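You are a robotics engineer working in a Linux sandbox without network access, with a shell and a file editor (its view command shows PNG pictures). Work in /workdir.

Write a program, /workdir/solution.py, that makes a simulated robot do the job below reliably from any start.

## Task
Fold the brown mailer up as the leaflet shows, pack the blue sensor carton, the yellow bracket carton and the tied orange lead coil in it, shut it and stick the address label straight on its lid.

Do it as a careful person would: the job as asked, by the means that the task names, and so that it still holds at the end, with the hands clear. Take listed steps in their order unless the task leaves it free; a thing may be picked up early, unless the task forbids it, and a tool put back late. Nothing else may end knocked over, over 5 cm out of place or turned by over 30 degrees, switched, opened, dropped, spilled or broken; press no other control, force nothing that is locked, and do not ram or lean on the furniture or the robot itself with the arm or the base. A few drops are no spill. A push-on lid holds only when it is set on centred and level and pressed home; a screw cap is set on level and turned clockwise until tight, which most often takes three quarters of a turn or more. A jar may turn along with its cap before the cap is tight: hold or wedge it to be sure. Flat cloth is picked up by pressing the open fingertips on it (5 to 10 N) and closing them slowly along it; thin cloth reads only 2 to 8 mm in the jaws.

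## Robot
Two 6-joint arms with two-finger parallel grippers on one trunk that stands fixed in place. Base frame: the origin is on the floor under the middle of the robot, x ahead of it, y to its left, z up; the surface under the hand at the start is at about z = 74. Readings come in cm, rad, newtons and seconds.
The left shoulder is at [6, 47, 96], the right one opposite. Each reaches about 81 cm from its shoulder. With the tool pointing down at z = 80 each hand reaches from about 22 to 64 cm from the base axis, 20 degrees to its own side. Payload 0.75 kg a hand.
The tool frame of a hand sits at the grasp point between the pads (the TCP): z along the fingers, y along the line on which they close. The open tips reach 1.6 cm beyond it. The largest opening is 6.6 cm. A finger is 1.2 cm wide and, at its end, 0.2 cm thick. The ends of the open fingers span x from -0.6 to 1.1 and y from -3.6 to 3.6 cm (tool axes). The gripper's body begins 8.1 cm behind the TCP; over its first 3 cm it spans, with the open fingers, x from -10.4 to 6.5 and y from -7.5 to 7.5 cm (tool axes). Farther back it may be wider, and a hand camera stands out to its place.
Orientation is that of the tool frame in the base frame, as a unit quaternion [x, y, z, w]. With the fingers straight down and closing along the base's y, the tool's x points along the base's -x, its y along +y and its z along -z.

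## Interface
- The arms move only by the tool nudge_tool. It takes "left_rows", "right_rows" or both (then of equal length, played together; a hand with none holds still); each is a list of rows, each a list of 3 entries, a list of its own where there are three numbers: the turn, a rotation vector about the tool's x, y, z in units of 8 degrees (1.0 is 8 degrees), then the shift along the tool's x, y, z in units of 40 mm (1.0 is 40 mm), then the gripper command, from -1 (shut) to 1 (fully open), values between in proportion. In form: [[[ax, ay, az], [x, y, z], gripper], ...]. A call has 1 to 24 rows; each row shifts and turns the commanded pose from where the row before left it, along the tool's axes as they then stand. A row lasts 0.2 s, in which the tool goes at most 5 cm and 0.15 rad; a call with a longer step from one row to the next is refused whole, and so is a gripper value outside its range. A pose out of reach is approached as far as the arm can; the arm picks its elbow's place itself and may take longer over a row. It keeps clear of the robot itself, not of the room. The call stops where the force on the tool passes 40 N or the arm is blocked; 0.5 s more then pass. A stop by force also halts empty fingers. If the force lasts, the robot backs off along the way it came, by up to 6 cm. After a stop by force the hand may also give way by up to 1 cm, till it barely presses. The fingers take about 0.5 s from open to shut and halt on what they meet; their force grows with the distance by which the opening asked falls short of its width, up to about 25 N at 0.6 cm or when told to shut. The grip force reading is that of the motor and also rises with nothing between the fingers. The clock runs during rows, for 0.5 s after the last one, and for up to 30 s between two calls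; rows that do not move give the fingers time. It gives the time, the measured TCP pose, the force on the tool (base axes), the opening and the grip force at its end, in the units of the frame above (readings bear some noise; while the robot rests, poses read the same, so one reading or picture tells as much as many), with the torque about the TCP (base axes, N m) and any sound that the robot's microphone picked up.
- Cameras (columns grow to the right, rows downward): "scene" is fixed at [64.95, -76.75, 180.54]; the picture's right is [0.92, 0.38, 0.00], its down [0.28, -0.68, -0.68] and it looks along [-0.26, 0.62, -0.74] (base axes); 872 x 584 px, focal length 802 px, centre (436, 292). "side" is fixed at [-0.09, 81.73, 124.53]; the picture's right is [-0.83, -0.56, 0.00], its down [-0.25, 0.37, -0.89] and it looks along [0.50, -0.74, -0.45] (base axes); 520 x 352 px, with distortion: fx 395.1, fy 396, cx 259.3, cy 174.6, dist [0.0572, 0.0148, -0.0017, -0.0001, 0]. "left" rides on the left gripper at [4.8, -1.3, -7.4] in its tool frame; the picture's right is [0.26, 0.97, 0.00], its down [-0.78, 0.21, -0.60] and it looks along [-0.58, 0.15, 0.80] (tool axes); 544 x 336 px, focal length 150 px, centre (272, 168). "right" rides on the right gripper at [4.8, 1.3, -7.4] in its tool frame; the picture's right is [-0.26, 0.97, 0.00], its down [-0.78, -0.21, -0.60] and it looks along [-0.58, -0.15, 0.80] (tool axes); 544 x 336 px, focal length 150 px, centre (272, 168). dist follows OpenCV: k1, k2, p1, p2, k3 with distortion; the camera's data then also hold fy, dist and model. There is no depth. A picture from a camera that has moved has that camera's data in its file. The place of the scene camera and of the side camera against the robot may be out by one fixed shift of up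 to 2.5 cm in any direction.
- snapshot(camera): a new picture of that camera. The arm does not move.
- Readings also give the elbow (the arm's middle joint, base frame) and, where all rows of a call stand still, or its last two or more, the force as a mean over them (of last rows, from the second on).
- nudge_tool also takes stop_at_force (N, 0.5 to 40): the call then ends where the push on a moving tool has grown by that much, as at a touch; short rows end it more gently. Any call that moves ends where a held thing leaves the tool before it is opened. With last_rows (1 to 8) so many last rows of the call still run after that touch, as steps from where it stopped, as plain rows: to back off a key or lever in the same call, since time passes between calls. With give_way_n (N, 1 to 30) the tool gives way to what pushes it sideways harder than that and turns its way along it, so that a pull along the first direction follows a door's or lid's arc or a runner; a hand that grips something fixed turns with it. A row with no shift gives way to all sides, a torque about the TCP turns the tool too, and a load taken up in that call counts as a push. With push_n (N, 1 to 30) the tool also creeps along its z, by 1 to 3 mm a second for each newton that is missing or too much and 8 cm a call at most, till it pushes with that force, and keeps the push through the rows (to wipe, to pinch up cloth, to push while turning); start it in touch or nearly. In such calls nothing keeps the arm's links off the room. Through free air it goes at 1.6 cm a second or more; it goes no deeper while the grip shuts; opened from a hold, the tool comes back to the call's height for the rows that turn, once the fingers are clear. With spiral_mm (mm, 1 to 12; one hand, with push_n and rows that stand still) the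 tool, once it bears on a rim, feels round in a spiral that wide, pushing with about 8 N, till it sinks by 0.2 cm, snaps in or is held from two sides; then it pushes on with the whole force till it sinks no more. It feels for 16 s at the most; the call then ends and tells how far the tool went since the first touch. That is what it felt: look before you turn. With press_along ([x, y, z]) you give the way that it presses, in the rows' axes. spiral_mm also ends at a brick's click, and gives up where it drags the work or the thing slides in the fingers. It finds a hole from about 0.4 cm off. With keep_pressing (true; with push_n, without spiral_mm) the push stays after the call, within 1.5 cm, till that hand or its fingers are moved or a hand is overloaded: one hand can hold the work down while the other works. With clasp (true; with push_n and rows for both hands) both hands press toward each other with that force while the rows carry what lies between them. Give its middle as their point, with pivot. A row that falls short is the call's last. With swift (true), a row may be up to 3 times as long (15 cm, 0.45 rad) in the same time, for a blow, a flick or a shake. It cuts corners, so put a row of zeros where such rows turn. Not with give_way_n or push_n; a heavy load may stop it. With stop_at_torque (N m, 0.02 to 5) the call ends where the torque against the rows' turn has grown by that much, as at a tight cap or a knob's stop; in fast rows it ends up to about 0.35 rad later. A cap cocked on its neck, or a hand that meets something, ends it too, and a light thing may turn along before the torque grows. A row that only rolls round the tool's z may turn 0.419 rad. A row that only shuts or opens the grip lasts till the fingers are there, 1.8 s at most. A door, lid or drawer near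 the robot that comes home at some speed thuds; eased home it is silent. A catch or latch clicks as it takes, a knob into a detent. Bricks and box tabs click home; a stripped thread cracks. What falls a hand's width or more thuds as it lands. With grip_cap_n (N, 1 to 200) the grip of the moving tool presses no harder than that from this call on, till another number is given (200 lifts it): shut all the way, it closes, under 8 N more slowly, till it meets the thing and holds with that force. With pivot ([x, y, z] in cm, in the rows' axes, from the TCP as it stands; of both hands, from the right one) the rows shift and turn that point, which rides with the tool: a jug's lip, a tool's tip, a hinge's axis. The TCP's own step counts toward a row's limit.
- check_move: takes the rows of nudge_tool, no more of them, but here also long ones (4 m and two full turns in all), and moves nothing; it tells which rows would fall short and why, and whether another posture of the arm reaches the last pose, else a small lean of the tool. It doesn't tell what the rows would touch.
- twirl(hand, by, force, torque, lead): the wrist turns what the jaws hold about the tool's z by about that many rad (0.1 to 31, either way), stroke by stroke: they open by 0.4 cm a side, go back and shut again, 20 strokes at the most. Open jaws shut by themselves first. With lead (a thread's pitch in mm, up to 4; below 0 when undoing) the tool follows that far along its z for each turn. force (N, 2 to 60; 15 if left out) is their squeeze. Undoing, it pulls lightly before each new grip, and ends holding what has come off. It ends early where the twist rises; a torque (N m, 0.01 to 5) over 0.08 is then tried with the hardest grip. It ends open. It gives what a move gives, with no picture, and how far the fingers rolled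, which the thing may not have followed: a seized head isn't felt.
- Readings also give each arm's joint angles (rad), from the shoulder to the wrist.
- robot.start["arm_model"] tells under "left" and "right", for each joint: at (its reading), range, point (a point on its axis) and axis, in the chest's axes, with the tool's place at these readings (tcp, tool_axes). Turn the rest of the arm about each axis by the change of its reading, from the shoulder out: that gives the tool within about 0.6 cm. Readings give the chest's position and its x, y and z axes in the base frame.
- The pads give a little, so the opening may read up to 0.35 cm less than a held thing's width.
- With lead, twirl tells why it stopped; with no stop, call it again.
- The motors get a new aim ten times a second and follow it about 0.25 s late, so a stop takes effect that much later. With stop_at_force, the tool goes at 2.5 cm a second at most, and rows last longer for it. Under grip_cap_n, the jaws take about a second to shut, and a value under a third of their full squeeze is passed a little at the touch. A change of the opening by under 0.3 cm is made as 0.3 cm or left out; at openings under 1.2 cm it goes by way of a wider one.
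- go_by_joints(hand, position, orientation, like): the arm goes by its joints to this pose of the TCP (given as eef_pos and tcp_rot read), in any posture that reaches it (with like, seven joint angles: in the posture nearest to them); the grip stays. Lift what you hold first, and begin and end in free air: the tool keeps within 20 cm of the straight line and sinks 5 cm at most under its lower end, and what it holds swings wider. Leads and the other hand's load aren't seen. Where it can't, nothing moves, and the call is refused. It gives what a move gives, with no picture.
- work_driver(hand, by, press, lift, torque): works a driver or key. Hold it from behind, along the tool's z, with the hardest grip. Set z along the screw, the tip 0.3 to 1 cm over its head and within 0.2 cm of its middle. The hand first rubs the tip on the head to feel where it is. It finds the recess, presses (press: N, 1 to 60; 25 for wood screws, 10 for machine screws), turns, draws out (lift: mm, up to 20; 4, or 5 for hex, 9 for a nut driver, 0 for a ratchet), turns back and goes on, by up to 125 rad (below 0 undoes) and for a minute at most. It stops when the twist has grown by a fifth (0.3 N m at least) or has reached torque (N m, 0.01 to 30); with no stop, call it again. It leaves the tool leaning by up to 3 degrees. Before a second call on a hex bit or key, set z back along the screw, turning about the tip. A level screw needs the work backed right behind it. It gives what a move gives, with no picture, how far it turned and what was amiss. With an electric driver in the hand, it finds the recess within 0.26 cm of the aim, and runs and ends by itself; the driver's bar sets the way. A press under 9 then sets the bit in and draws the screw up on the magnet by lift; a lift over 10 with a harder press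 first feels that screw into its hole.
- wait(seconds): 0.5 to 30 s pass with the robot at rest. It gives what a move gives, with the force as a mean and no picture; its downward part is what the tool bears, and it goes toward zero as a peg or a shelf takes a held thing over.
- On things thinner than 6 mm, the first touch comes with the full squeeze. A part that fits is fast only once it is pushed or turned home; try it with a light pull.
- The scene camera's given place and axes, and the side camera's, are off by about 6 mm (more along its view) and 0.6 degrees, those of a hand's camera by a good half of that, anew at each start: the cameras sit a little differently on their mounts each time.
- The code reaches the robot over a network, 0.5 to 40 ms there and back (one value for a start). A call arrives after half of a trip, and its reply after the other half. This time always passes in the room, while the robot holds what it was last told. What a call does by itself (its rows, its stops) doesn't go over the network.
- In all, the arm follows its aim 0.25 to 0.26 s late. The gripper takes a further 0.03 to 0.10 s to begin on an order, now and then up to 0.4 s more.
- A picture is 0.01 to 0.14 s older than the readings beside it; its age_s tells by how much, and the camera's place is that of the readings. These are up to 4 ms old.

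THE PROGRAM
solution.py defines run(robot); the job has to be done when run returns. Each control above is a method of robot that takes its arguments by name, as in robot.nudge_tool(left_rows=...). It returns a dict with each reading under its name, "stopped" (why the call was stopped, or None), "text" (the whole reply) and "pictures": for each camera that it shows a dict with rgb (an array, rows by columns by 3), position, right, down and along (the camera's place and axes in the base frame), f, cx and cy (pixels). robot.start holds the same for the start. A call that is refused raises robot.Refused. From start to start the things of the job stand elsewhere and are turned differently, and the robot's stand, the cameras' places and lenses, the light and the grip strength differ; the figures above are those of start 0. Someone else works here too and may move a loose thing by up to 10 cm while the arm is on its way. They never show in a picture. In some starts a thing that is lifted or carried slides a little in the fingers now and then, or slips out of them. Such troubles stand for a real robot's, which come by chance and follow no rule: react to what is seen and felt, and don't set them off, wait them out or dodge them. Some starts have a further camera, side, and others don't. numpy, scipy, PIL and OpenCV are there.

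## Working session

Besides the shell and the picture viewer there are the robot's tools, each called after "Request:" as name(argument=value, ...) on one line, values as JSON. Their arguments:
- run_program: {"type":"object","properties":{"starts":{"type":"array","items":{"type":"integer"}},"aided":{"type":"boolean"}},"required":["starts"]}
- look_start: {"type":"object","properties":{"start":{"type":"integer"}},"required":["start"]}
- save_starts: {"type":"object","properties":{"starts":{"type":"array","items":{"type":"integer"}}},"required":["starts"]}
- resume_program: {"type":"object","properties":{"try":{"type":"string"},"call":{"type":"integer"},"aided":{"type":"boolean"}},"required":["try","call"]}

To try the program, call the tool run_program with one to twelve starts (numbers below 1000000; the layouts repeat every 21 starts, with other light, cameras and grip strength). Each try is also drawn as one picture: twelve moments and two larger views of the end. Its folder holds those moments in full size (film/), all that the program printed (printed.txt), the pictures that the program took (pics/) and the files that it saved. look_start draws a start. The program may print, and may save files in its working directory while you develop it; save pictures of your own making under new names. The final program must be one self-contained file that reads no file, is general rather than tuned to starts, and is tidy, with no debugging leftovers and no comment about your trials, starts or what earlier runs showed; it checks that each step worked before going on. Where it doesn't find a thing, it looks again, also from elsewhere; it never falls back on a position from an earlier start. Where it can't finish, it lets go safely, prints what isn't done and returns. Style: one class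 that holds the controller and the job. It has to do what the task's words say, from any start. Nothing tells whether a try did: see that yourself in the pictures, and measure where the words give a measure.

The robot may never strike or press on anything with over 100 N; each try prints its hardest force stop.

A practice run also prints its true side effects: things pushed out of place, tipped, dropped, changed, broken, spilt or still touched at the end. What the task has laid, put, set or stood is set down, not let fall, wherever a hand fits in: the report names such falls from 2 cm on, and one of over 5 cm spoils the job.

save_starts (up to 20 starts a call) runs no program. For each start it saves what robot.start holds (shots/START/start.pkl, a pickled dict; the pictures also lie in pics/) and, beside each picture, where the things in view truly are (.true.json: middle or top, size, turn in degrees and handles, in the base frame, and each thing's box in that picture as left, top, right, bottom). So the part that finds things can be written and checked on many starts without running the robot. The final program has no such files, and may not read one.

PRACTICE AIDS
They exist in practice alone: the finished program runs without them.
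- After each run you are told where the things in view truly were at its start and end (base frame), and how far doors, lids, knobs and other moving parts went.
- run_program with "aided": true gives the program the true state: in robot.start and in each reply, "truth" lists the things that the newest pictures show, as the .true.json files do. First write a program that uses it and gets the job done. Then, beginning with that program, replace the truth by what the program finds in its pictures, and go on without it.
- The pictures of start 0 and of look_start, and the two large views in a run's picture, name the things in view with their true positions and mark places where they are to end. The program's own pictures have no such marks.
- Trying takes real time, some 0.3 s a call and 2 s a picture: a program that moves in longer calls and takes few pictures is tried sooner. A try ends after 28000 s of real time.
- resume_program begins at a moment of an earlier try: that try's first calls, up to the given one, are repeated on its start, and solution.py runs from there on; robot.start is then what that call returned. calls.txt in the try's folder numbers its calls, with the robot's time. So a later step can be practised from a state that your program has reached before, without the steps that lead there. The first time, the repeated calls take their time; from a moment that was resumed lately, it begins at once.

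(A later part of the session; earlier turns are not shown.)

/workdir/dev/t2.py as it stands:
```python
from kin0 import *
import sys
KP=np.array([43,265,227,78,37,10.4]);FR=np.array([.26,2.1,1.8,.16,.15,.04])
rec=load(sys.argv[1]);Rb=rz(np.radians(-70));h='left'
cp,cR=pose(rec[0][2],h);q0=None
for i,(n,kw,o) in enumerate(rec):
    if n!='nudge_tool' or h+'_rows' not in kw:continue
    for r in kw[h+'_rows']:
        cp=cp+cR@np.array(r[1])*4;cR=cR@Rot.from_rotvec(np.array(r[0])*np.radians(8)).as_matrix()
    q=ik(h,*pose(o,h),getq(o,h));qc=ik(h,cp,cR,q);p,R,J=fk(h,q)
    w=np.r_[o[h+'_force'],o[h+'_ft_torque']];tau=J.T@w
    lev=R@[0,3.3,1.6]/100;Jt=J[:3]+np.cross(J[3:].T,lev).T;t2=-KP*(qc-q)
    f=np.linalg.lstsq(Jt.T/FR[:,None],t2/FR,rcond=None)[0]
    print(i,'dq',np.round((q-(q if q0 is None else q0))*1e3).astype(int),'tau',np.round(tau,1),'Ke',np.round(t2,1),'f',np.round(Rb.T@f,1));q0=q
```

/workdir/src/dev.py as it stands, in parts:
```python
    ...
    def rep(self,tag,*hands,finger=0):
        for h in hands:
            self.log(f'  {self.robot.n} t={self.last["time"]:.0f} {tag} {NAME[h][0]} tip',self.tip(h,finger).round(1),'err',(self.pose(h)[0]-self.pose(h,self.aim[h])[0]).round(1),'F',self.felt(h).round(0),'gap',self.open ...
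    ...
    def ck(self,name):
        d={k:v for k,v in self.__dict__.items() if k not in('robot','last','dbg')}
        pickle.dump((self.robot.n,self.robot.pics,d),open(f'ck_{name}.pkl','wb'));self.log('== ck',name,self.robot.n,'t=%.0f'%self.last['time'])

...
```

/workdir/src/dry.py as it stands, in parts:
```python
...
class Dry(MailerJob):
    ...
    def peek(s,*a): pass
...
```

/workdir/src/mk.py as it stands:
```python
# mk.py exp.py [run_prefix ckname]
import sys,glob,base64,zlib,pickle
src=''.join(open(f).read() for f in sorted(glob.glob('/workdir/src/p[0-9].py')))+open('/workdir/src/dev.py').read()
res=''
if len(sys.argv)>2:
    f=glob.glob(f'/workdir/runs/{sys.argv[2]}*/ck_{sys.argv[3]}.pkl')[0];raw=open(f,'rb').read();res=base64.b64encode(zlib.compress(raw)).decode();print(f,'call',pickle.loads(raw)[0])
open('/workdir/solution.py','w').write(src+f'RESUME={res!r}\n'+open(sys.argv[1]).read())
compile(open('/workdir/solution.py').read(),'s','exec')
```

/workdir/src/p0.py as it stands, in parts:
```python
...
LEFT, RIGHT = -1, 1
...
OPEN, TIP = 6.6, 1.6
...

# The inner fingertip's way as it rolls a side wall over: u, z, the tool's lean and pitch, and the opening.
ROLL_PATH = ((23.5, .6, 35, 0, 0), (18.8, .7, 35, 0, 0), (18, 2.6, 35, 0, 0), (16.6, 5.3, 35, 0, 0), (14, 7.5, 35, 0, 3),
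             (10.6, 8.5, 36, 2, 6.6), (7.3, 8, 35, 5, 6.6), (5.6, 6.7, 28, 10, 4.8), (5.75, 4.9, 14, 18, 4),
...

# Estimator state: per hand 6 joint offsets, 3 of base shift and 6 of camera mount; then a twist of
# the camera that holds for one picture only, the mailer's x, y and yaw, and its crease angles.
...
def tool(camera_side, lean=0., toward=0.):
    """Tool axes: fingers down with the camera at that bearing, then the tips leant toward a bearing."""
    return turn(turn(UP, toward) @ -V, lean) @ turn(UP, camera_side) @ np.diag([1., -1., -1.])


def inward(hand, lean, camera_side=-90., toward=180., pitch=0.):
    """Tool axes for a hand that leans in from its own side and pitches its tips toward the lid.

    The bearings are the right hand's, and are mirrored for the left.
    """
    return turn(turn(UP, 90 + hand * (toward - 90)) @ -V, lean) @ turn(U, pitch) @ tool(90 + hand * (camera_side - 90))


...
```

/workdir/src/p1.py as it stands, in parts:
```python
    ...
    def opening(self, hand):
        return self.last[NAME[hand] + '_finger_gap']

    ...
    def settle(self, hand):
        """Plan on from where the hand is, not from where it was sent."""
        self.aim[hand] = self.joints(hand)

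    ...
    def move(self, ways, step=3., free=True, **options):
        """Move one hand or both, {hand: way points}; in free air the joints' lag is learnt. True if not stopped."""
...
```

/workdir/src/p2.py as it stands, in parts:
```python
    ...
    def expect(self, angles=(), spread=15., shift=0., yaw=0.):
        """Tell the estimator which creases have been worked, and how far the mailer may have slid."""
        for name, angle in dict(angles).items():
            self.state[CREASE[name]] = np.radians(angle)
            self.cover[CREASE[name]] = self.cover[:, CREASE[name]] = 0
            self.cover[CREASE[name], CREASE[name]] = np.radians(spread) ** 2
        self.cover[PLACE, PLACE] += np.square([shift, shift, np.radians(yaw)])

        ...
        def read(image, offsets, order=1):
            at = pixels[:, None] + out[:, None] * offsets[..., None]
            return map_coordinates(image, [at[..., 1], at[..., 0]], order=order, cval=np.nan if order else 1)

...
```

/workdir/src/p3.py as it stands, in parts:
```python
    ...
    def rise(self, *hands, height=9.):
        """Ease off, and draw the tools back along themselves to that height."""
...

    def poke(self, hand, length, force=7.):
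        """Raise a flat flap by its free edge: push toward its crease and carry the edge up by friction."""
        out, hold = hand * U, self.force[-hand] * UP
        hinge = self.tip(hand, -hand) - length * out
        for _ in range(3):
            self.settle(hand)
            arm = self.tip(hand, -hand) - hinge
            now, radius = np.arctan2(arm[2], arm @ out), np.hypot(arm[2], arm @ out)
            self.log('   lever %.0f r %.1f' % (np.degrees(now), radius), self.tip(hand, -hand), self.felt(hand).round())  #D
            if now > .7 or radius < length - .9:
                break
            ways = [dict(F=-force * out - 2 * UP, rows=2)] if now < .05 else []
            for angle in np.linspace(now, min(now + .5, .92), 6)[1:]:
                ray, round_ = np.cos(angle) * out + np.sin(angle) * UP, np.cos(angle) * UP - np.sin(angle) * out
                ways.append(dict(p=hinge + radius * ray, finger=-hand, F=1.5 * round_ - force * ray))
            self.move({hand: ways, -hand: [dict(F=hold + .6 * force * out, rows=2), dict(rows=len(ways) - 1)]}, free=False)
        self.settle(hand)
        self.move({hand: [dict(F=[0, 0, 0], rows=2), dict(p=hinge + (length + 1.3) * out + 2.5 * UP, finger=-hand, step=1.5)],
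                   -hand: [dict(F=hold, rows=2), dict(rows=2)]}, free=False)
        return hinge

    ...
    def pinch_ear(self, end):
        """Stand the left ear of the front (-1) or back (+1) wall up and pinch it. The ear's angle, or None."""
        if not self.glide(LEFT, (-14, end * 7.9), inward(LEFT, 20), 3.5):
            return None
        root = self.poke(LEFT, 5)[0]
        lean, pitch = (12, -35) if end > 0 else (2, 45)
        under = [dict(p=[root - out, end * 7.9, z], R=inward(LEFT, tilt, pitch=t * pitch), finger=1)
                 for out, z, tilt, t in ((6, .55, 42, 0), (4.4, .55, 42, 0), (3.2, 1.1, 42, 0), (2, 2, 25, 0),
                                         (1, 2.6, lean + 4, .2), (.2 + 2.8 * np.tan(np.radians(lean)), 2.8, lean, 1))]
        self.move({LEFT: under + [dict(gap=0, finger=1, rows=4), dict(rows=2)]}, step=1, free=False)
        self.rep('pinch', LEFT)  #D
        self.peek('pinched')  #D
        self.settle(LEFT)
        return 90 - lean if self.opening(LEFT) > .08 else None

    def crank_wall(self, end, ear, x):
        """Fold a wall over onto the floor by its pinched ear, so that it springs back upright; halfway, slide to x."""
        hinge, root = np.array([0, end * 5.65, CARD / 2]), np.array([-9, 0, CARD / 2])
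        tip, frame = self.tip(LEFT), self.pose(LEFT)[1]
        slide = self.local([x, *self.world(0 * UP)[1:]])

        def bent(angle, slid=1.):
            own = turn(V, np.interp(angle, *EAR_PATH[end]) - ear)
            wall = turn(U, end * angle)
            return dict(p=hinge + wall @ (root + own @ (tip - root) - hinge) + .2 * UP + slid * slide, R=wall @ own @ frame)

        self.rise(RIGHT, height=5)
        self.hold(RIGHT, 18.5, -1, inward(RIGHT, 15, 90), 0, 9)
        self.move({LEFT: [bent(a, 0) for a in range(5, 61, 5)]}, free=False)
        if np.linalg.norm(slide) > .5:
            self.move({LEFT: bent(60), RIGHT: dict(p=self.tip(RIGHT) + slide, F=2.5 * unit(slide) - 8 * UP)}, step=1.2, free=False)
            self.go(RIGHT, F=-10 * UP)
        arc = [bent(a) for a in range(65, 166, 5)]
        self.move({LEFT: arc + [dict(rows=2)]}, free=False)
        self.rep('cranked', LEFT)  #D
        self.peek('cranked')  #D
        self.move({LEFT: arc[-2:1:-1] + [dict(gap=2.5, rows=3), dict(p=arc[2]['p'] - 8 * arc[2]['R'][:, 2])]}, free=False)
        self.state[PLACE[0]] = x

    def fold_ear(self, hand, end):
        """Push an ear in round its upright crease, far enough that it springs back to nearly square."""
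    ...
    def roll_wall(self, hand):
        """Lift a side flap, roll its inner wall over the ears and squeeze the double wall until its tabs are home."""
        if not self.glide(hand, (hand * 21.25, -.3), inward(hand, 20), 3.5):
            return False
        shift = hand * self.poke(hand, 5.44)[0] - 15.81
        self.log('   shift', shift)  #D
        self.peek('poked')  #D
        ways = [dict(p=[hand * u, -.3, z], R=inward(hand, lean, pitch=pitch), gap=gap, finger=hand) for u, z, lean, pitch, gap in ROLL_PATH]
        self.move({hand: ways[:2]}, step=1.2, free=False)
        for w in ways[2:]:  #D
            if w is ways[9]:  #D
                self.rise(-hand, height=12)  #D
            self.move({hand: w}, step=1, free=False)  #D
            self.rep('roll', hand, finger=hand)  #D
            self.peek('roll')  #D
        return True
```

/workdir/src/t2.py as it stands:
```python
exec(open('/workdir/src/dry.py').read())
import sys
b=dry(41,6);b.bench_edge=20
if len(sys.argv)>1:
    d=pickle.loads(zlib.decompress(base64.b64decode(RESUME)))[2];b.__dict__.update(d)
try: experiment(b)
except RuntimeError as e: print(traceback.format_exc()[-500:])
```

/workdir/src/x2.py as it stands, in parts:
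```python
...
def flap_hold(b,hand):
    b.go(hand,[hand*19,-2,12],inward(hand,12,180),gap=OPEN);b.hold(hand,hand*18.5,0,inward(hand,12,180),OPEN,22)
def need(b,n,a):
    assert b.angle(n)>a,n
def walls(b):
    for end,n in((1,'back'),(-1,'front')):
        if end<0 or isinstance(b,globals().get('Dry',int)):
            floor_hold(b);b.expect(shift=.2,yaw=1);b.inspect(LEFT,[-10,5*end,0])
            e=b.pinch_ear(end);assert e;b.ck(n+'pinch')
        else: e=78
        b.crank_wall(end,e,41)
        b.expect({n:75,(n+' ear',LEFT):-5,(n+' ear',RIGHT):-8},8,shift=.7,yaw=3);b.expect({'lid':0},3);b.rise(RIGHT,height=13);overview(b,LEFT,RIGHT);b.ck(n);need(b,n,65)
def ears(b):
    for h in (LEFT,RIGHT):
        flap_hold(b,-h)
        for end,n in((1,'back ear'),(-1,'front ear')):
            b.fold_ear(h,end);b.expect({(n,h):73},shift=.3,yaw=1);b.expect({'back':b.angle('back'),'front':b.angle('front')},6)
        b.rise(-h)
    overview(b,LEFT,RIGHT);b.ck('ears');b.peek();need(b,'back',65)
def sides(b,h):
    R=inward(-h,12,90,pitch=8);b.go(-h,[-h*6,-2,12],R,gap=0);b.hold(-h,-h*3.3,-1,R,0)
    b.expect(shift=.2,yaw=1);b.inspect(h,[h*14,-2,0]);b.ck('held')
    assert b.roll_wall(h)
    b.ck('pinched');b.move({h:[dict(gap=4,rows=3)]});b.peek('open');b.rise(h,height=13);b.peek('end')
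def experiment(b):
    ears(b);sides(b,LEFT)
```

```bash
cd /workdir; ./L | grep -v "glide\|land\|lever" | cut -c1-170
```

```text
/workdir/runs/031_start20
  107 t=176 ear l tip [-5.5  4.   2.2] err [-0.2 -0.  -0.4] F [-3. -5.  1.] gap 0.0 23.4
 #108 pic21 ear TRUE [41.6, 6.9] -94.0 tilt 1 back=65 bearL=147 fearR=-10 outerR=-3
  111 t=184 ear l tip [-5.6 -3.3  2.3] err [-0.2  0.5 -0.2] F [-0.  3.  2.] gap 0.0 23.1
 #112 pic22 ear TRUE [41.6, 6.9] -94.0 tilt 1 front=71 fearL=152 bearL=74 fearR=-10 outerR=-3
  120 t=202 ear r tip [5.3 3.6 2.3] err [-0.  -0.4 -0.3] F [ 4. -3.  2.] gap 0.0 25.6
 #121 pic23 ear TRUE [41.7, 6.8] -95.0 tilt 1 back=65 fearL=77 bearL=74 bearR=143 outerR=-4
  124 t=210 ear r tip [ 5.6 -3.9  2.2] err [ 0.2 -0.1 -0.2] F [ 4. -2.  3.] gap 0.0 25.7
 #125 pic24 ear TRUE [41.7, 6.8] -95.0 tilt 1 front=70 fearL=77 bearL=74 fearR=155 bearR=71 outerR=-4
 look pic25 l ok 226 0.50 [ 41.5   6.7 -95. ] err [-0.2 -0.1 -1. ] front=69 back=67 lid=-4 fearL=90(77) bearL=77(74) fearR=74(78) bearR=56(71)
 look pic26 r ok 245 0.50 [ 41.6   6.8 -95. ] err [-0.1 -0.  -1. ] front=69 back=67 lid=-4 fearL=83(77) bearL=75(74) fearR=75(78) bearR=56(71)
== ck ears 130 t=218
 #131 pic27  TRUE [41.7, 6.8] -94.0 tilt 1 fearL=77 bearL=74 fearR=78 bearR=71
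 look pic28 l ok 141 0.50 [ 41.8   6.9 -95.2] err [-0.2 -0.1 -0.2] front=69(70) back=67(65) lid=-4 fearL=84(77) bearL=74(74) fearR=77(78) bearR=63(71)
== ck held 139 t=232
   shift 0.2725007157752426
 #149 pic29 poked TRUE [41.8, 6.7] -95.0  front=70 back=65 fearL=77 innerL=8 fearR=78 bearR=71
  151 t=247 roll l tip [-17.8  -0.3   2.6] err [0.2 0.  0. ] F [ 0. -0. -3.] gap 0.0 25.5
 #152 pic30 roll TRUE [41.8, 6.3] -96.0  front=70 back=65 fearL=77 bearL=74 innerL=9 fearR=78 bearR=71
  153 t=248 roll l tip [-16.6  -0.3   5.3] err [0. 0. 0.] F [ 0. -1. -2.] gap 0.0 25.4
 #154 pic31 roll TRUE [41.8, 6.3] -96.0  front=70 back=65 fearL=77 bearL=74 innerL=9 fearR=78 bearR=71
  155 t=250 roll l tip [-14.1  -0.3   7.4] err [-0.  -0.  -0.1] F [ 0. -0. -2.] gap 2.96 0.2
 #156 pic32 roll TRUE [41.8, 6.3] -96.0  front=70 back=65 fearL=77 bearL=74 innerL=9 fearR=78 bearR=71
  157 t=251 roll l tip [-10.6  -0.3   8.6] err [-0.   0.   0.1] F [ 0.  4. -0.] gap 6.6 0.1
 #158 pic33 roll TRUE [41.8, 6.3] -96.0  front=70 back=65 fearL=77 bearL=74 innerL=9 fearR=78 bearR=71
  159 t=252 roll l tip [-7.3 -0.3  7.8] err [ 0.   0.  -0.2] F [-2. -4.  1.] gap 6.6 0.0
 #160 pic34 roll TRUE [41.8, 6.3] -96.0  front=70 back=65 fearL=77 bearL=74 innerL=9 fearR=78 bearR=71
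  161 t=254 roll l tip [-5.6 -0.4  6.4] err [-0.  -0.1 -0.3] F [-1.  0. -3.] gap 4.81 0.0
 #162 pic35 roll TRUE [41.8, 6.3] -96.0  front=70 back=65 fearL=77 bearL=74 innerL=9 fearR=78 bearR=71
  163 t=255 roll l tip [-5.8 -0.3  4.7] err [-0.  -0.  -0.2] F [-2. -2.  1.] gap 3.93 0.0
 #164 pic36 roll TRUE [41.8, 6.3] -96.0  front=70 back=65 fearL=77 bearL=74 innerL=9 fearR=78 bearR=71
  166 t=258 roll l tip [-6.8 -0.4  3.1] err [-0.1 -0.  -0.3] F [-3. -2.  1.] gap 2.94 0.2
 #167 pic37 roll TRUE [41.8, 6.3] -96.0  front=70 back=65 fearL=77 bearL=74 innerL=9 fearR=78 bearR=71
  168 t=259 roll l tip [-8.7 -0.3  2.5] err [-0.2  0.  -0.2] F [-3. -3.  1.] gap 0.65 0.1
 #169 pic38 roll TRUE [41.8, 6.1] -96.0 tilt 1 front=70 back=65 fearL=76 bearL=74 innerL=9 fearR=78 bearR=71
== ck pinched 169 t=259
 #171 pic39 open TRUE [41.8, 6.1] -96.0 tilt 1 front=70 back=65 fearL=76 bearL=74 innerL=9 fearR=78 bearR=71
 #173 pic40 end TRUE [41.8, 6.1] -96.0 tilt 1 front=70 back=65 fearL=76 bearL=74 fearR=78 bearR=71 outerR=-2
end t=262 calls 173
```

```bash
cd /workdir/src; python3 - <<'E'
s=open('p3.py').read()
s=s.replace("def poke(self, hand, length, force=7.):","def poke(self, hand, length, top, force=7.):")
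s=s.replace("        for _ in range(3):\n            self.settle(hand)\n            arm","        for _ in range(4):\n            self.settle(hand)\n            arm")
s=s.replace("if now > .7 or","if now > top - .2 or").replace("min(now + .5, .92)","min(now + .5, top)")
s=s.replace("self.poke(LEFT, 5)","self.poke(LEFT, 5, .92)").replace("self.poke(hand, 5.44)","self.poke(hand, 5.44, 1.3)")
s=s.replace("self.move({LEFT: arc[-2:1:-1] + [dict(gap=2.5, rows=3), dict(p=arc[2]['p'] - 8 * arc[2]['R'][:, 2])]}, free=False)","self.move({LEFT: arc[-2:6:-1] + [dict(gap=2.5, rows=3), dict(p=arc[7]['p'] - 8 * arc[7]['R'][:, 2])]}, free=False)")
open('p3.py','w').write(s)
s=open('p0.py').read()
s=s.replace("((23.5, .6, 35, 0, 0), (18.8, .7, 35, 0, 0),","((23.5, .4, 35, 0, 0), (18.8, .45, 35, 0, 0),")
open('p0.py','w').write(s)
s=open('x2.py').read()
s=s.replace("    assert b.roll_wall(h)","def side2(b,h):\n    assert b.roll_wall(h)").replace("ears(b);sides(b,LEFT)","side2(b,LEFT)")
open('x2.py','w').write(s)
E
python3 mk.py x2.py 031 held
```

```text
/workdir/runs/031_start20/ck_held.pkl call 139
```

Request:
resume_program(try="031_start20", call=139, aided=true)

```text
start 20: the program ran to its end; ended at 270 s after 36 calls; force stops 0; side effects: none; picture: runs/032_start20/film.png
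truly, at the start (base frame, cm): brown mailer middle [31.3, 0.2, 74.1], turned -87.0 degrees; blue sensor carton middle [35.0, 38.4, 74.9], turned -115.0 degrees; brown mailer inside top [31.7, 0.3, 74.3], turned -87.0 degrees; yellow bracket carton middle [44.7, 23.5, 74.9], turned 130.0 degrees; tied orange lead coil middle [64.7, 34.0, 74.8], turned -112.0 degrees; address label middle [27.2, -33.1, 81.5], turned -118.0 degrees; brown mailer back wall middle [39.8, 0.7, 74.1], turned to -0.0 degrees (shut 90.0, open 0.0); brown mailer right back ear middle [40.3, -10.8, 74.1], turned to 0.0 degrees (shut 90.0, open 0.0); brown mailer right outer wall middle [32.0, -12.0, 74.1], turned to -0.0 degrees (shut 90.0, open 0.0); brown mailer right wall top middle [32.2, -15.2, 74.1], turned to 0.0 degrees (shut 90.0, open 0.0); brown mailer front wall middle [22.8, -0.2, 74.1], turned to 0.0 degrees (shut 90.0, open 0.0); brown mailer right front ear middle [23.5, -11.7, 74.1], turned to -0.0 degrees (shut 90.0, open 0.0); brown mailer lid middle [48.2, 1.2, 74.1], turned to -0.0 degrees (shut 90.0, open 0.0); brown mailer right inner wall middle [32.3, -18.4, 74.1], turned to 0.0 degrees (shut 90.0, open 0.0); brown mailer right lid wing middle [48.9, -9.1, 74.1], turned to 0.0 degrees (shut 90.0, open 0.0); brown mailer left back ear middle [39.0, 12.2, 74.1], turned to 0.0 degrees (shut 90.0, open 0.0)
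truly, at the end (base frame, cm): brown mailer middle [40.4, 4.7, 74.2], turned -89.0 degrees; blue sensor carton middle [35.0, 38.4, 74.9], turned -115.0 degrees; brown mailer inside top [40.8, 4.8, 74.4], turned -89.0 degrees; yellow bracket carton middle [51.4, 22.1, 74.9], turned 107.0 degrees; tied orange lead coil middle [64.7, 34.0, 74.8], turned -112.0 degrees; address label middle [27.2, -33.1, 81.5], turned -118.0 degrees; brown mailer left inner wall middle [40.2, 16.3, 82.0], turned to 61.1 degrees (shut 90.0, open 0.0); brown mailer left wall top middle [40.2, 17.5, 79.3], turned to 1.5 degrees (shut 90.0, open 0.0); brown mailer left front ear middle [35.9, 14.3, 77.6], turned to 76.9 degrees (shut 90.0, open 0.0); brown mailer left outer wall middle [40.2, 15.7, 76.6], turned to 56.5 degrees (shut 90.0, open 0.0); brown mailer left lid wing middle [49.7, 15.3, 84.9], turned to 0.0 degrees (shut 90.0, open 0.0); brown mailer left back ear middle [44.5, 14.5, 77.6], turned to 75.1 degrees (shut 90.0, open 0.0); brown mailer right front ear middle [36.1, -4.8, 77.8], turned to 78.2 degrees (shut 90.0, open 0.0); brown mailer front wall middle [33.7, 4.7, 76.9], turned to 68.6 degrees (shut 90.0, open 0.0); brown mailer lid middle [49.8, 5.0, 84.9], turned to -0.1 degrees (shut 90.0, open 0.0); brown mailer right lid wing middle [50.0, -5.3, 85.1], turned to 0.0 degrees (shut 90.0, open 0.0)
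truly, parts that move: brown mailer back wall turns from 90 (shut) to 0 (open) degrees: -0 at the start, -0 to 73.4 on the way, 73.4 at the end; brown mailer right back ear turns from 90 (shut) to 0 (open) degrees: 0 at the start, -0.9 to 142.7 on the way, 71.2 at the end; brown mailer right outer wall turns from 90 (shut) to 0 (open) degrees: -0 at the start, -3.7 to -0 on the way, 0 at the end; brown mailer right wall top turns from 90 (shut) to 0 (open) degrees: 0 at the start, 0 to 1.5 on the way, 1 at the end; brown mailer front wall turns from 90 (shut) to 0 (open) degrees: 0 at the start, 0 to 78.8 on the way, 68.6 at the end; brown mailer right front ear turns from 90 (shut) to 0 (open) degrees: -0 at the start, -9.9 to 155.2 on the way, 78.2 at the end; brown mailer lid turns from 90 (shut) to 0 (open) degrees: -0 at the start, -0.1 to -0 on the way, -0.1 at the end; brown mailer right inner wall turns from 90 (shut) to 0 (open) degrees: 0 at the start, 0 to 1.3 on the way, 1.3 at the end
```

```bash
cd /workdir; ./L | grep -v "glide\|land" | cut -c1-170
```

```text
/workdir/runs/032_start20
   lever 0 r 5.4 [-21.8   -0.18  -0.08] [-8. -8. 14.]
   lever 29 r 4.7 [-20.48  -0.5    2.23] [-9. -1. -2.]
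   lever 45 r 4.9 [-19.81  -0.44   3.36] [-12.  -3.   3.]
   lever 57 r 5.0 [-19.05  -0.34   4.12] [-13.  -6.   8.]
   shift 0.5492845383125893
 #151 pic29 poked TRUE [41.9, 6.7] -95.0  front=70 back=65 fearL=77 innerL=17 fearR=78 bearR=71
  153 t=250 roll l tip [-19.2   0.2   2.6] err [-1.2  0.4  0. ] F [-6. -2.  2.] gap 0.0 24.9
 #154 pic30 roll TRUE [41.9, 6.6] -95.0  front=70 back=65 fearL=77 ridgeL=7 innerL=36 fearR=78 bearR=71
  155 t=252 roll l tip [-17.2   0.1   5.4] err [-0.6  0.4  0.1] F [-2.  0. -2.] gap 0.0 25.9
 #156 pic31 roll TRUE [41.9, 6.6] -95.0  front=70 back=65 fearL=77 bearL=74 outerL=11 ridgeL=12 innerL=42 fearR=78 bearR=71
  157 t=253 roll l tip [-14.6   0.1   7.5] err [-0.6  0.4 -0. ] F [-2. -2. -1.] gap 3.02 0.1
 #158 pic32 roll TRUE [41.9, 6.6] -95.0  front=70 back=65 fearL=77 bearL=74 outerL=27 ridgeL=14 innerL=49 fearR=78 bearR=71
  159 t=254 roll l tip [-11.    0.1   8.7] err [-0.4  0.3  0.2] F [-1.  2. -1.] gap 6.58 0.0
 #160 pic33 roll TRUE [41.9, 6.6] -95.0  front=70 back=65 fearL=77 bearL=74 outerL=47 ridgeL=14 innerL=59 fearR=78 bearR=71
  161 t=256 roll l tip [-7.4  0.   7.9] err [-0.1  0.3 -0.1] F [-3. -4.  2.] gap 6.6 0.1
 #162 pic34 roll TRUE [41.9, 6.6] -95.0  front=70 back=65 fearL=79 bearL=77 outerL=65 ridgeL=14 innerL=76 fearR=78 bearR=71
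  163 t=257 roll l tip [-5.7 -0.   6.7] err [-0.1  0.2 -0. ] F [-1. -1. -0.] gap 4.84 0.4
 #164 pic35 roll TRUE [41.9, 6.6] -95.0  front=70 back=65 fearL=84 bearL=83 outerL=76 ridgeL=11 innerL=92 fearR=78 bearR=71
  165 t=258 roll l tip [-4.8  0.1  5.9] err [0.8 0.4 0.9] F [-1. -5. 12.] gap 4.29 7.1
 #166 pic36 roll TRUE [41.9, 6.6] -95.0  front=70 back=66 fearL=88 bearL=105 outerL=88 ridgeL=4 innerL=101 fearR=78 bearR=71
  168 t=261 roll l tip [-4.   0.1  5.5] err [2.  0.4 1.9] F [ 3. -4. 15.] gap 4.08 32.8
 #169 pic37 roll TRUE [42.0, 6.6] -95.0  front=69 back=70 fearL=111 bearL=125 outerL=97 ridgeL=-5 innerL=108 fearR=78
  170 t=262 roll l tip [-4.4  0.3  5.3] err [2.4 0.5 2.4] F [ 0. -6. 21.] gap 4.0 32.7
 #171 pic38 roll TRUE [42.2, 7.1] -96.0  front=68 back=73 fearL=121 bearL=132 outerL=100 ridgeL=-3 innerL=106 fearR=78
== ck pinched 171 t=262
 #173 pic39 open TRUE [42.2, 7.6] -96.0  front=69 back=73 fearL=123 bearL=133 outerL=100 ridgeL=9 innerL=94 fearR=78
 #175 pic40 end TRUE [40.4, 4.7] -89.0 tilt 1 front=69 fearL=77 bearL=75 outerL=56 innerL=61 fearR=78
end t=270 calls 175
```

```bash
cd /workdir/src; python3 - <<'E'
s=open('p0.py').read()
a=s.index("# The inner fingertip's way");b=s.index("# Estimator state:")
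s=s[:a]+"""# Rolling a side wall over: u and z of the inner fingertip and of the outer one, and the tool's pitch.
ROLL_PATH = ((13.8, 8.2, 15.9, 5.9, 0), (11.3, 9.1, 15, 4.2, 0), (9.6, 9.1, 12.5, 4, 0), (8.1, 9, 10.7, 4.2, 0),
             (7, 8.8, 9.5, 4.3, 0), (6.1, 7.2, 9.5, 4.3, 4), (5.9, 5.2, 9.5, 3.8, 15), (6.8, 3.5, 9.5, 3, 20), (8.7, 2.6, 9.4, 2.6, 20))

"""+s[b:]
open('p0.py','w').write(s)
s=open('p3.py').read()
a=s.index("        ways = [dict(p=[hand * u, -.3, z]");
s=s[:a]+'''        self.move({hand: [dict(p=[hand * u, -.3, z], R=inward(hand, 35), gap=0)
                          for u, z in ((23.5, .3), (18.6, .4), (18, 2.8), (16.6, 5.6))]}, step=1.2, free=False)
        ways = [dict(p=[hand * u, -.3, z], R=inward(hand, np.degrees(np.arctan2(z - low, out - u)), pitch=pitch),
                     gap=min(np.hypot(z - low, out - u), OPEN), finger=hand) for u, z, out, low, pitch in ROLL_PATH]
        for w in ways:  #D
            if w is ways[7]:  #D
                self.rise(-hand, height=12)  #D
            self.move({hand: w}, step=1, free=False)  #D
            self.rep('roll', hand, finger=hand)  #D
            self.peek('roll')  #D
            assert self.opening(hand) < w['gap'] + .8  #D
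        return True
'''
open('p3.py','w').write(s)
E
python3 mk.py x2.py 031 held; python3 t2.py r
```

```text
/workdir/runs/031_start20/ck_held.pkl call 139
side2:800<experiment:802 {'l finger fearL': 0.1}
```

Request:
resume_program(try="031_start20", call=139, aided=true)

```text
start 20: the program ran to its end; ended at 263 s after 32 calls; force stops 0; side effects: pk box left side is still touched; pk box left inner is still touched; picture: runs/033_start20/film.png
truly, at the start (base frame, cm): brown mailer middle [31.3, 0.2, 74.1], turned -87.0 degrees; blue sensor carton middle [35.0, 38.4, 74.9], turned -115.0 degrees; brown mailer inside top [31.7, 0.3, 74.3], turned -87.0 degrees; yellow bracket carton middle [44.7, 23.5, 74.9], turned 130.0 degrees; tied orange lead coil middle [64.7, 34.0, 74.8], turned -112.0 degrees; address label middle [27.2, -33.1, 81.5], turned -118.0 degrees; brown mailer back wall middle [39.8, 0.7, 74.1], turned to -0.0 degrees (shut 90.0, open 0.0); brown mailer right back ear middle [40.3, -10.8, 74.1], turned to 0.0 degrees (shut 90.0, open 0.0); brown mailer right outer wall middle [32.0, -12.0, 74.1], turned to -0.0 degrees (shut 90.0, open 0.0); brown mailer right wall top middle [32.2, -15.2, 74.1], turned to 0.0 degrees (shut 90.0, open 0.0); brown mailer front wall middle [22.8, -0.2, 74.1], turned to 0.0 degrees (shut 90.0, open 0.0); brown mailer right front ear middle [23.5, -11.7, 74.1], turned to -0.0 degrees (shut 90.0, open 0.0); brown mailer lid middle [48.2, 1.2, 74.1], turned to -0.0 degrees (shut 90.0, open 0.0); brown mailer right inner wall middle [32.3, -18.4, 74.1], turned to 0.0 degrees (shut 90.0, open 0.0); brown mailer right lid wing middle [48.9, -9.1, 74.1], turned to 0.0 degrees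 (shut 90.0, open 0.0); brown mailer left back ear middle [39.0, 12.2, 74.1], turned to 0.0 degrees (shut 90.0, open 0.0)
truly, at the end (base frame, cm): brown mailer middle [42.1, 6.6, 74.1], turned -97.0 degrees; blue sensor carton middle [35.0, 38.4, 74.9], turned -115.0 degrees; brown mailer inside top [42.5, 6.6, 74.3], turned -97.0 degrees; yellow bracket carton middle [51.4, 22.1, 74.9], turned 108.0 degrees; tied orange lead coil middle [64.7, 34.0, 74.8], turned -112.0 degrees; address label middle [27.2, -33.1, 81.5], turned -118.0 degrees; brown mailer left wall top middle [43.1, 15.8, 80.3], turned to 14.0 degrees (shut 90.0, open 0.0); brown mailer left inner wall middle [42.9, 13.5, 78.8], turned to 114.0 degrees (shut 90.0, open 0.0); brown mailer left outer wall middle [43.1, 15.9, 77.1], turned to 90.1 degrees (shut 90.0, open 0.0); brown mailer left front ear middle [38.9, 16.0, 77.6], turned to 90.4 degrees (shut 90.0, open 0.0); brown mailer left back ear middle [47.6, 15.0, 77.7], turned to 90.1 degrees (shut 90.0, open 0.0); brown mailer front wall middle [35.5, 7.4, 76.8], turned to 69.9 degrees (shut 90.0, open 0.0); brown mailer right front ear middle [36.7, -2.4, 77.6], turned to 78.1 degrees (shut 90.0, open 0.0); brown mailer back wall middle [48.9, 5.8, 76.8], turned to 65.4 degrees (shut 90.0, open 0.0); brown mailer left lid wing middle [53.6, 15.7, 84.5], turned to 0.0 degrees (shut 90.0, open 0.0); brown mailer right back ear middle [45.6, -3.7, 77.6], turned to 71.1 degrees (shut 90.0, open 0.0)
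truly, parts that move: brown mailer back wall turns from 90 (shut) to 0 (open) degrees: -0 at the start, -0 to 65.4 on the way, 65.4 at the end; brown mailer right back ear turns from 90 (shut) to 0 (open) degrees: 0 at the start, 0 to 71.3 on the way, 71.1 at the end; brown mailer right outer wall turns from 90 (shut) to 0 (open) degrees: -0 at the start, -0 to -0 on the way, 0 at the end; brown mailer right wall top turns from 90 (shut) to 0 (open) degrees: 0 at the start, 0 to 1.1 on the way, 1 at the end; brown mailer front wall turns from 90 (shut) to 0 (open) degrees: 0 at the start, 0 to 69.9 on the way, 69.9 at the end; brown mailer right front ear turns from 90 (shut) to 0 (open) degrees: -0 at the start, -0 to 78.4 on the way, 78.1 at the end; brown mailer lid turns from 90 (shut) to 0 (open) degrees: -0 at the start, -0 to -0 on the way, -0 at the end; brown mailer right inner wall turns from 90 (shut) to 0 (open) degrees: 0 at the start, 0 to 0 on the way, 0 at the end
```

```bash
cd /workdir; ./L | grep -v "glide\|land" | cut -c1-170 | sed 's/fearR=[0-9]* *//;s/bearR=[0-9]*//'
```

```text
/workdir/runs/033_start20
   lever 0 r 5.4 [-21.99  -0.19  -0.07] [-10.  -9.  12.]
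   lever 30 r 4.7 [-20.62  -0.42   2.29] [-9.  1. -0.]
   lever 48 r 4.8 [-19.81  -0.38   3.48] [-11.  -3.   3.]
   lever 57 r 4.9 [-19.24  -0.32   4.06] [-12.  -4.   6.]
   shift 0.7418821634624617
 #151 pic29 poked TRUE [41.9, 6.8] -95.0  front=70 back=65 fearL=77 innerL=20 
  153 t=252 roll l tip [-14.2  -0.1   8. ] err [-0.4  0.2 -0.2] F [-1.  1.  0.] gap 3.07 0.1
 #154 pic30 roll TRUE [41.8, 6.5] -95.0  front=70 back=65 fearL=77 bearL=74 outerL=34 ridgeL=11 innerL=43 
  155 t=253 roll l tip [-11.6  -0.    9.2] err [-0.3  0.3  0.1] F [-1. -3.  2.] gap 6.16 0.0
 #156 pic31 roll TRUE [41.8, 6.5] -95.0  front=70 back=65 fearL=77 bearL=74 outerL=53 ridgeL=10 innerL=40 
  157 t=254 roll l tip [-9.9 -0.   9. ] err [-0.3  0.3 -0.1] F [-2. -4.  3.] gap 5.85 0.2
 #158 pic32 roll TRUE [41.8, 6.5] -95.0  front=70 back=65 fearL=79 bearL=78 outerL=66 ridgeL=9 innerL=38 
  159 t=255 roll l tip [-8.1 -0.   9. ] err [ 0.   0.3 -0. ] F [-2. -5.  4.] gap 5.56 0.6
 #160 pic33 roll TRUE [41.8, 6.5] -95.0  front=70 back=65 fearL=84 bearL=83 outerL=77 ridgeL=9 innerL=39 
  161 t=256 roll l tip [-7.2  0.1  8.8] err [-0.2  0.3 -0. ] F [-2. -4.  3.] gap 5.28 0.9
 #162 pic34 roll TRUE [41.8, 6.5] -95.0  front=70 back=65 fearL=87 bearL=87 outerL=84 ridgeL=9 innerL=38 
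  163 t=257 roll l tip [-5.9  0.1  7.7] err [0.2 0.4 0.5] F [-0. -2.  1.] gap 4.52 1.4
 #164 pic35 roll TRUE [41.8, 6.5] -95.0  front=70 back=65 fearL=94 bearL=94 outerL=92 ridgeL=14 innerL=50 
  165 t=258 roll l tip [-5.6 -0.   5.4] err [0.2 0.2 0.2] F [-0. -0. -1.] gap 4.0 0.6
 #166 pic36 roll TRUE [41.8, 6.5] -95.0  front=70 back=65 fearL=89 bearL=89 outerL=88 ridgeL=12 innerL=105 
  168 t=262 roll l tip [-5.9  0.4  5.1] err [0.9 0.7 1.5] F [-4. -5. 17.] gap 2.89 9.9
 #169 pic37 roll TRUE [42.1, 6.6] -97.0  front=70 back=65 fearL=90 bearL=90 outerL=90 ridgeL=7 innerL=117 
  170 t=263 roll l tip [-5.9  0.5  5. ] err [1.7 0.7 2.3] F [-4. -8. 23.] gap 2.73 27.1
 #171 pic38 roll TRUE [42.1, 6.6] -97.0  front=70 back=65 fearL=90 bearL=90 outerL=90 ridgeL=14 innerL=114 
EXC File "solution.py", line 802, in experiment File "solution.py", line 799, in side2 File "solution.py", line 711, in roll_wall AssertionError
end t=263 calls 171
```

```bash
cd /workdir/src; cp x2.py x4.py; python3 - <<'E'
s=open('x4.py').read()
s=s[:s.index('def experiment')]+'''def experiment(b):
    flap_hold(b,RIGHT);pk=b.peek
    b.fold_ear(LEFT,-1);pk('again')
    def slow(t=''): pk(t);b.robot.wait(seconds=20);pk('held')
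    b.peek=slow;b.fold_ear(LEFT,-1);b.peek=pk;pk('after hold')
    R=tool(-100,25,60)
    for v,w in((-5.8,1),(-5.3,15)):
        b.move({LEFT:[dict(p=[-14,-9,9],R=R),dict(p=[-4,-10,9]),dict(p=[-4,-9,4.2]),dict(p=[-4,v,4.2],step=.7)]},free=False);pk('pushed');b.robot.wait(seconds=w)
        b.move({LEFT:[dict(p=[-4,-9,4.2],step=.5),dict(p=[-4,-10,9]),dict(p=[-18,-9,10])]});pk('released')
    b.robot.wait(seconds=20);pk('later')
'''
open('x4.py','w').write(s)
E
python3 mk.py x4.py 031 ears
```

```text
/workdir/runs/031_start20/ck_ears.pkl call 130
```

Request:
resume_program(try="031_start20", call=130, aided=true)

```text
start 20: the program ran to its end; ended at 315 s after 29 calls; force stops 0; side effects: pk box right inner is still touched; picture: runs/034_start20/film.png
truly, at the start (base frame, cm): brown mailer middle [31.3, 0.2, 74.1], turned -87.0 degrees; blue sensor carton middle [35.0, 38.4, 74.9], turned -115.0 degrees; brown mailer inside top [31.7, 0.3, 74.3], turned -87.0 degrees; yellow bracket carton middle [44.7, 23.5, 74.9], turned 130.0 degrees; tied orange lead coil middle [64.7, 34.0, 74.8], turned -112.0 degrees; address label middle [27.2, -33.1, 81.5], turned -118.0 degrees; brown mailer back wall middle [39.8, 0.7, 74.1], turned to -0.0 degrees (shut 90.0, open 0.0); brown mailer right back ear middle [40.3, -10.8, 74.1], turned to 0.0 degrees (shut 90.0, open 0.0); brown mailer right outer wall middle [32.0, -12.0, 74.1], turned to -0.0 degrees (shut 90.0, open 0.0); brown mailer right wall top middle [32.2, -15.2, 74.1], turned to 0.0 degrees (shut 90.0, open 0.0); brown mailer front wall middle [22.8, -0.2, 74.1], turned to 0.0 degrees (shut 90.0, open 0.0); brown mailer right front ear middle [23.5, -11.7, 74.1], turned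 to -0.0 degrees (shut 90.0, open 0.0); brown mailer lid middle [48.2, 1.2, 74.1], turned to -0.0 degrees (shut 90.0, open 0.0); brown mailer right inner wall middle [32.3, -18.4, 74.1], turned to 0.0 degrees (shut 90.0, open 0.0); brown mailer right lid wing middle [48.9, -9.1, 74.1], turned to 0.0 degrees (shut 90.0, open 0.0); brown mailer left back ear middle [39.0, 12.2, 74.1], turned to 0.0 degrees (shut 90.0, open 0.0)
truly, at the end (base frame, cm): brown mailer middle [41.9, 6.8, 74.3], turned -95.0 degrees; blue sensor carton middle [35.0, 38.4, 74.9], turned -115.0 degrees; brown mailer inside top [42.3, 6.7, 74.4], turned -95.0 degrees; yellow bracket carton middle [51.3, 22.1, 74.9], turned 109.0 degrees; tied orange lead coil middle [64.7, 34.0, 74.8], turned -112.0 degrees; address label middle [27.2, -33.1, 81.5], turned -118.0 degrees; brown mailer right inner wall middle [40.3, -11.8, 74.1], turned to 1.0 degrees (shut 90.0, open 0.0); brown mailer right wall top middle [40.5, -8.7, 74.1], turned to 1.2 degrees (shut 90.0, open 0.0); brown mailer right outer wall middle [40.8, -5.4, 74.3], turned to -2.9 degrees (shut 90.0, open 0.0); brown mailer right front ear middle [37.3, -2.3, 77.5], turned to 78.4 degrees (shut 90.0, open 0.0); brown mailer right back ear middle [45.7, -3.3, 77.9], turned to 71.3 degrees (shut 90.0, open 0.0); brown mailer left front ear middle [38.9, 15.9, 77.3], turned to 93.6 degrees (shut 90.0, open 0.0); brown mailer left inner wall middle [43.5, 25.4, 74.2], turned to 0.4 degrees (shut 90.0, open 0.0); brown mailer left wall top middle [43.2, 22.2, 74.2], turned to -0.4 degrees (shut 90.0, open 0.0); brown mailer right lid wing middle [51.3, -4.3, 84.7], turned to 0.0 degrees (shut 90.0, open 0.0); brown mailer left outer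 wall middle [42.9, 19.0, 74.2], turned to 0.8 degrees (shut 90.0, open 0.0)
truly, parts that move: brown mailer back wall turns from 90 (shut) to 0 (open) degrees: -0 at the start, -0 to 65.4 on the way, 65.4 at the end; brown mailer right back ear turns from 90 (shut) to 0 (open) degrees: 0 at the start, -0.9 to 142.7 on the way, 71.3 at the end; brown mailer right outer wall turns from 90 (shut) to 0 (open) degrees: -0 at the start, -3.7 to -0 on the way, -2.9 at the end; brown mailer right wall top turns from 90 (shut) to 0 (open) degrees: 0 at the start, 0 to 1.5 on the way, 1.2 at the end; brown mailer front wall turns from 90 (shut) to 0 (open) degrees: 0 at the start, 0 to 92.4 on the way, 92.4 at the end; brown mailer right front ear turns from 90 (shut) to 0 (open) degrees: -0 at the start, -9.9 to 155.2 on the way, 78.4 at the end; brown mailer lid turns from 90 (shut) to 0 (open) degrees: -0 at the start, -0 to -0 on the way, -0 at the end; brown mailer right inner wall turns from 90 (shut) to 0 (open) degrees: 0 at the start, 0 to 1.3 on the way, 1 at the end
```

```bash
cd /workdir; ./L | grep -v "glide\|land" | cut -c1-170
```

```text
/workdir/runs/034_start20
  137 t=232 ear l tip [-5.7 -3.8  2.7] err [-0.3  0.4 -0. ] F [-0.  1.  1.] gap 0.0 23.8
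 #138 pic27 ear TRUE [41.8, 6.8] -95.0 tilt 1 front=69 fearL=152 bearL=74 fearR=78 bearR=71 outerR=-3
 #140 pic28 again TRUE [41.8, 6.8] -95.0 tilt 1 fearL=80 bearL=74 fearR=78 bearR=71 outerR=-3
  142 t=240 ear l tip [-5.7 -3.8  2.7] err [-0.4  0.4 -0. ] F [-0.  1.  1.] gap 0.0 24.9
 #143 pic29 ear TRUE [41.8, 6.8] -95.0 tilt 1 front=69 fearL=152 bearL=74 fearR=78 bearR=71 outerR=-3
 #145 pic30 held TRUE [41.7, 6.8] -94.0 tilt 1 front=69 fearL=156 bearL=74 fearR=78 bearR=71 outerR=-3
 #147 pic31 after hold TRUE [41.7, 6.8] -94.0 tilt 1 fearL=94 bearL=74 fearR=78 bearR=71 outerR=-3
 #149 pic32 pushed TRUE [41.7, 6.8] -94.0 tilt 1 front=91 fearL=94 bearL=74 fearR=78 bearR=71 outerR=-3
 #152 pic33 released TRUE [41.7, 6.8] -94.0 tilt 1 fearL=94 fearR=78 bearR=71 outerR=-3
 #154 pic34 pushed TRUE [41.7, 6.8] -95.0 tilt 1 front=92 fearL=94 bearL=74 fearR=78 bearR=71 outerR=-3
 #157 pic35 released TRUE [41.9, 6.8] -95.0 tilt 1 fearL=94 fearR=78 bearR=71 outerR=-3
 #159 pic36 later TRUE [41.9, 6.8] -95.0 tilt 1 fearL=94 fearR=78 bearR=71 outerR=-3
end t=294 calls 159
```

```bash
cd /workdir/src; python3 - <<'E'
s=open('p3.py').read()
s=s.replace("""        self.peek('cranked')  #D
""","""        self.peek('cranked')  #D
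        self.last = self.robot.wait(seconds=25)
        self.peek('dwelt')  #D
""")
open('p3.py','w').write(s)
s=open('x2.py').read()
s=s.replace("b.expect({n:75,(n+' ear',LEFT):-5,(n+' ear',RIGHT):-8},8,","b.expect({n:85,(n+' ear',LEFT):-25,(n+' ear',RIGHT):-12},10,").replace("b.ck(n);need(b,n,65)","b.ck(n);b.peek();need(b,n,78)")
s=s[:s.index('def experiment')]+"def experiment(b):\n    walls(b);ears(b);sides(b,LEFT);side2(b,LEFT)\n"
open('x2.py','w').write(s)
E
python3 mk.py x2.py 028 backpinch
```

```text
/workdir/runs/028_start20/ck_backpinch.pkl call 47
```

Request:
resume_program(try="028_start20", call=47, aided=true)

```text
start 20: the program ran to its end; ended at 314 s after 134 calls; force stops 0; side effects: pk box left side is still touched; pk box left inner is still touched; pk box front is still touched; picture: runs/035_start20/film.png
truly, at the start (base frame, cm): brown mailer middle [31.3, 0.2, 74.1], turned -87.0 degrees; blue sensor carton middle [35.0, 38.4, 74.9], turned -115.0 degrees; brown mailer inside top [31.7, 0.3, 74.3], turned -87.0 degrees; yellow bracket carton middle [44.7, 23.5, 74.9], turned 130.0 degrees; tied orange lead coil middle [64.7, 34.0, 74.8], turned -112.0 degrees; address label middle [27.2, -33.1, 81.5], turned -118.0 degrees; brown mailer back wall middle [39.8, 0.7, 74.1], turned to -0.0 degrees (shut 90.0, open 0.0); brown mailer right back ear middle [40.3, -10.8, 74.1], turned to 0.0 degrees (shut 90.0, open 0.0); brown mailer right outer wall middle [32.0, -12.0, 74.1], turned to -0.0 degrees (shut 90.0, open 0.0); brown mailer right wall top middle [32.2, -15.2, 74.1], turned to 0.0 degrees (shut 90.0, open 0.0); brown mailer front wall middle [22.8, -0.2, 74.1], turned to 0.0 degrees (shut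 90.0, open 0.0); brown mailer right front ear middle [23.5, -11.7, 74.1], turned to -0.0 degrees (shut 90.0, open 0.0); brown mailer lid middle [48.2, 1.2, 74.1], turned to -0.0 degrees (shut 90.0, open 0.0); brown mailer right inner wall middle [32.3, -18.4, 74.1], turned to 0.0 degrees (shut 90.0, open 0.0); brown mailer right lid wing middle [48.9, -9.1, 74.1], turned to 0.0 degrees (shut 90.0, open 0.0); brown mailer left back ear middle [39.0, 12.2, 74.1], turned to 0.0 degrees (shut 90.0, open 0.0)
truly, at the end (base frame, cm): brown mailer middle [34.9, 10.3, 83.5], turned -100.0 degrees; blue sensor carton middle [35.0, 38.4, 74.9], turned -115.0 degrees; brown mailer inside top [35.4, 10.2, 83.5], turned -100.0 degrees; yellow bracket carton middle [51.6, 23.0, 74.9], turned 124.0 degrees; tied orange lead coil middle [64.7, 34.0, 74.8], turned -112.0 degrees; address label middle [27.2, -33.1, 81.5], turned -118.0 degrees; brown mailer left inner wall middle [37.6, 17.0, 88.4], turned to 122.6 degrees (shut 90.0, open 0.0); brown mailer left outer wall middle [37.5, 19.1, 87.3], turned to 87.6 degrees (shut 90.0, open 0.0); brown mailer left front ear middle [34.2, 19.1, 88.5], turned to 89.1 degrees (shut 90.0, open 0.0); brown mailer left wall top middle [38.5, 18.6, 90.3], turned to 17.4 degrees (shut 90.0, open 0.0); brown mailer right outer wall middle [32.8, -1.6, 81.9], turned to -5.3 degrees (shut 90.0, open 0.0); brown mailer right back ear middle [39.2, -2.0, 83.0], turned to 13.4 degrees (shut 90.0, open 0.0); brown mailer right front ear middle [27.5, -0.4, 87.0], turned to -18.6 degrees (shut 90.0, open 0.0); brown mailer front wall middle [30.3, 10.6, 88.1], turned to 83.8 degrees (shut 90.0, open 0.0); brown mailer right wall top middle [32.1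, -4.7, 81.3], turned to 0.9 degrees (shut 90.0, open 0.0); brown mailer left back ear middle [44.9, 19.5, 84.2], turned to -43.4 degrees (shut 90.0, open 0.0)
truly, parts that move: brown mailer back wall turns from 90 (shut) to 0 (open) degrees: -0 at the start, -0 to 143.4 on the way, 78.6 at the end; brown mailer right back ear turns from 90 (shut) to 0 (open) degrees: 0 at the start, -16.3 to 29.6 on the way, 13.4 at the end; brown mailer right outer wall turns from 90 (shut) to 0 (open) degrees: -0 at the start, -10.8 to 0.5 on the way, -5.3 at the end; brown mailer right wall top turns from 90 (shut) to 0 (open) degrees: 0 at the start, -0.1 to 3.5 on the way, 0.9 at the end; brown mailer front wall turns from 90 (shut) to 0 (open) degrees: 0 at the start, 0 to 89.8 on the way, 83.8 at the end; brown mailer right front ear turns from 90 (shut) to 0 (open) degrees: -0 at the start, -36.6 to 1 on the way, -18.6 at the end; brown mailer lid turns from 90 (shut) to 0 (open) degrees: -0 at the start, -0.3 to -0 on the way, -0.3 at the end; brown mailer right inner wall turns from 90 (shut) to 0 (open) degrees: 0 at the start, 0 to 4.6 on the way, 1.1 at the end
```

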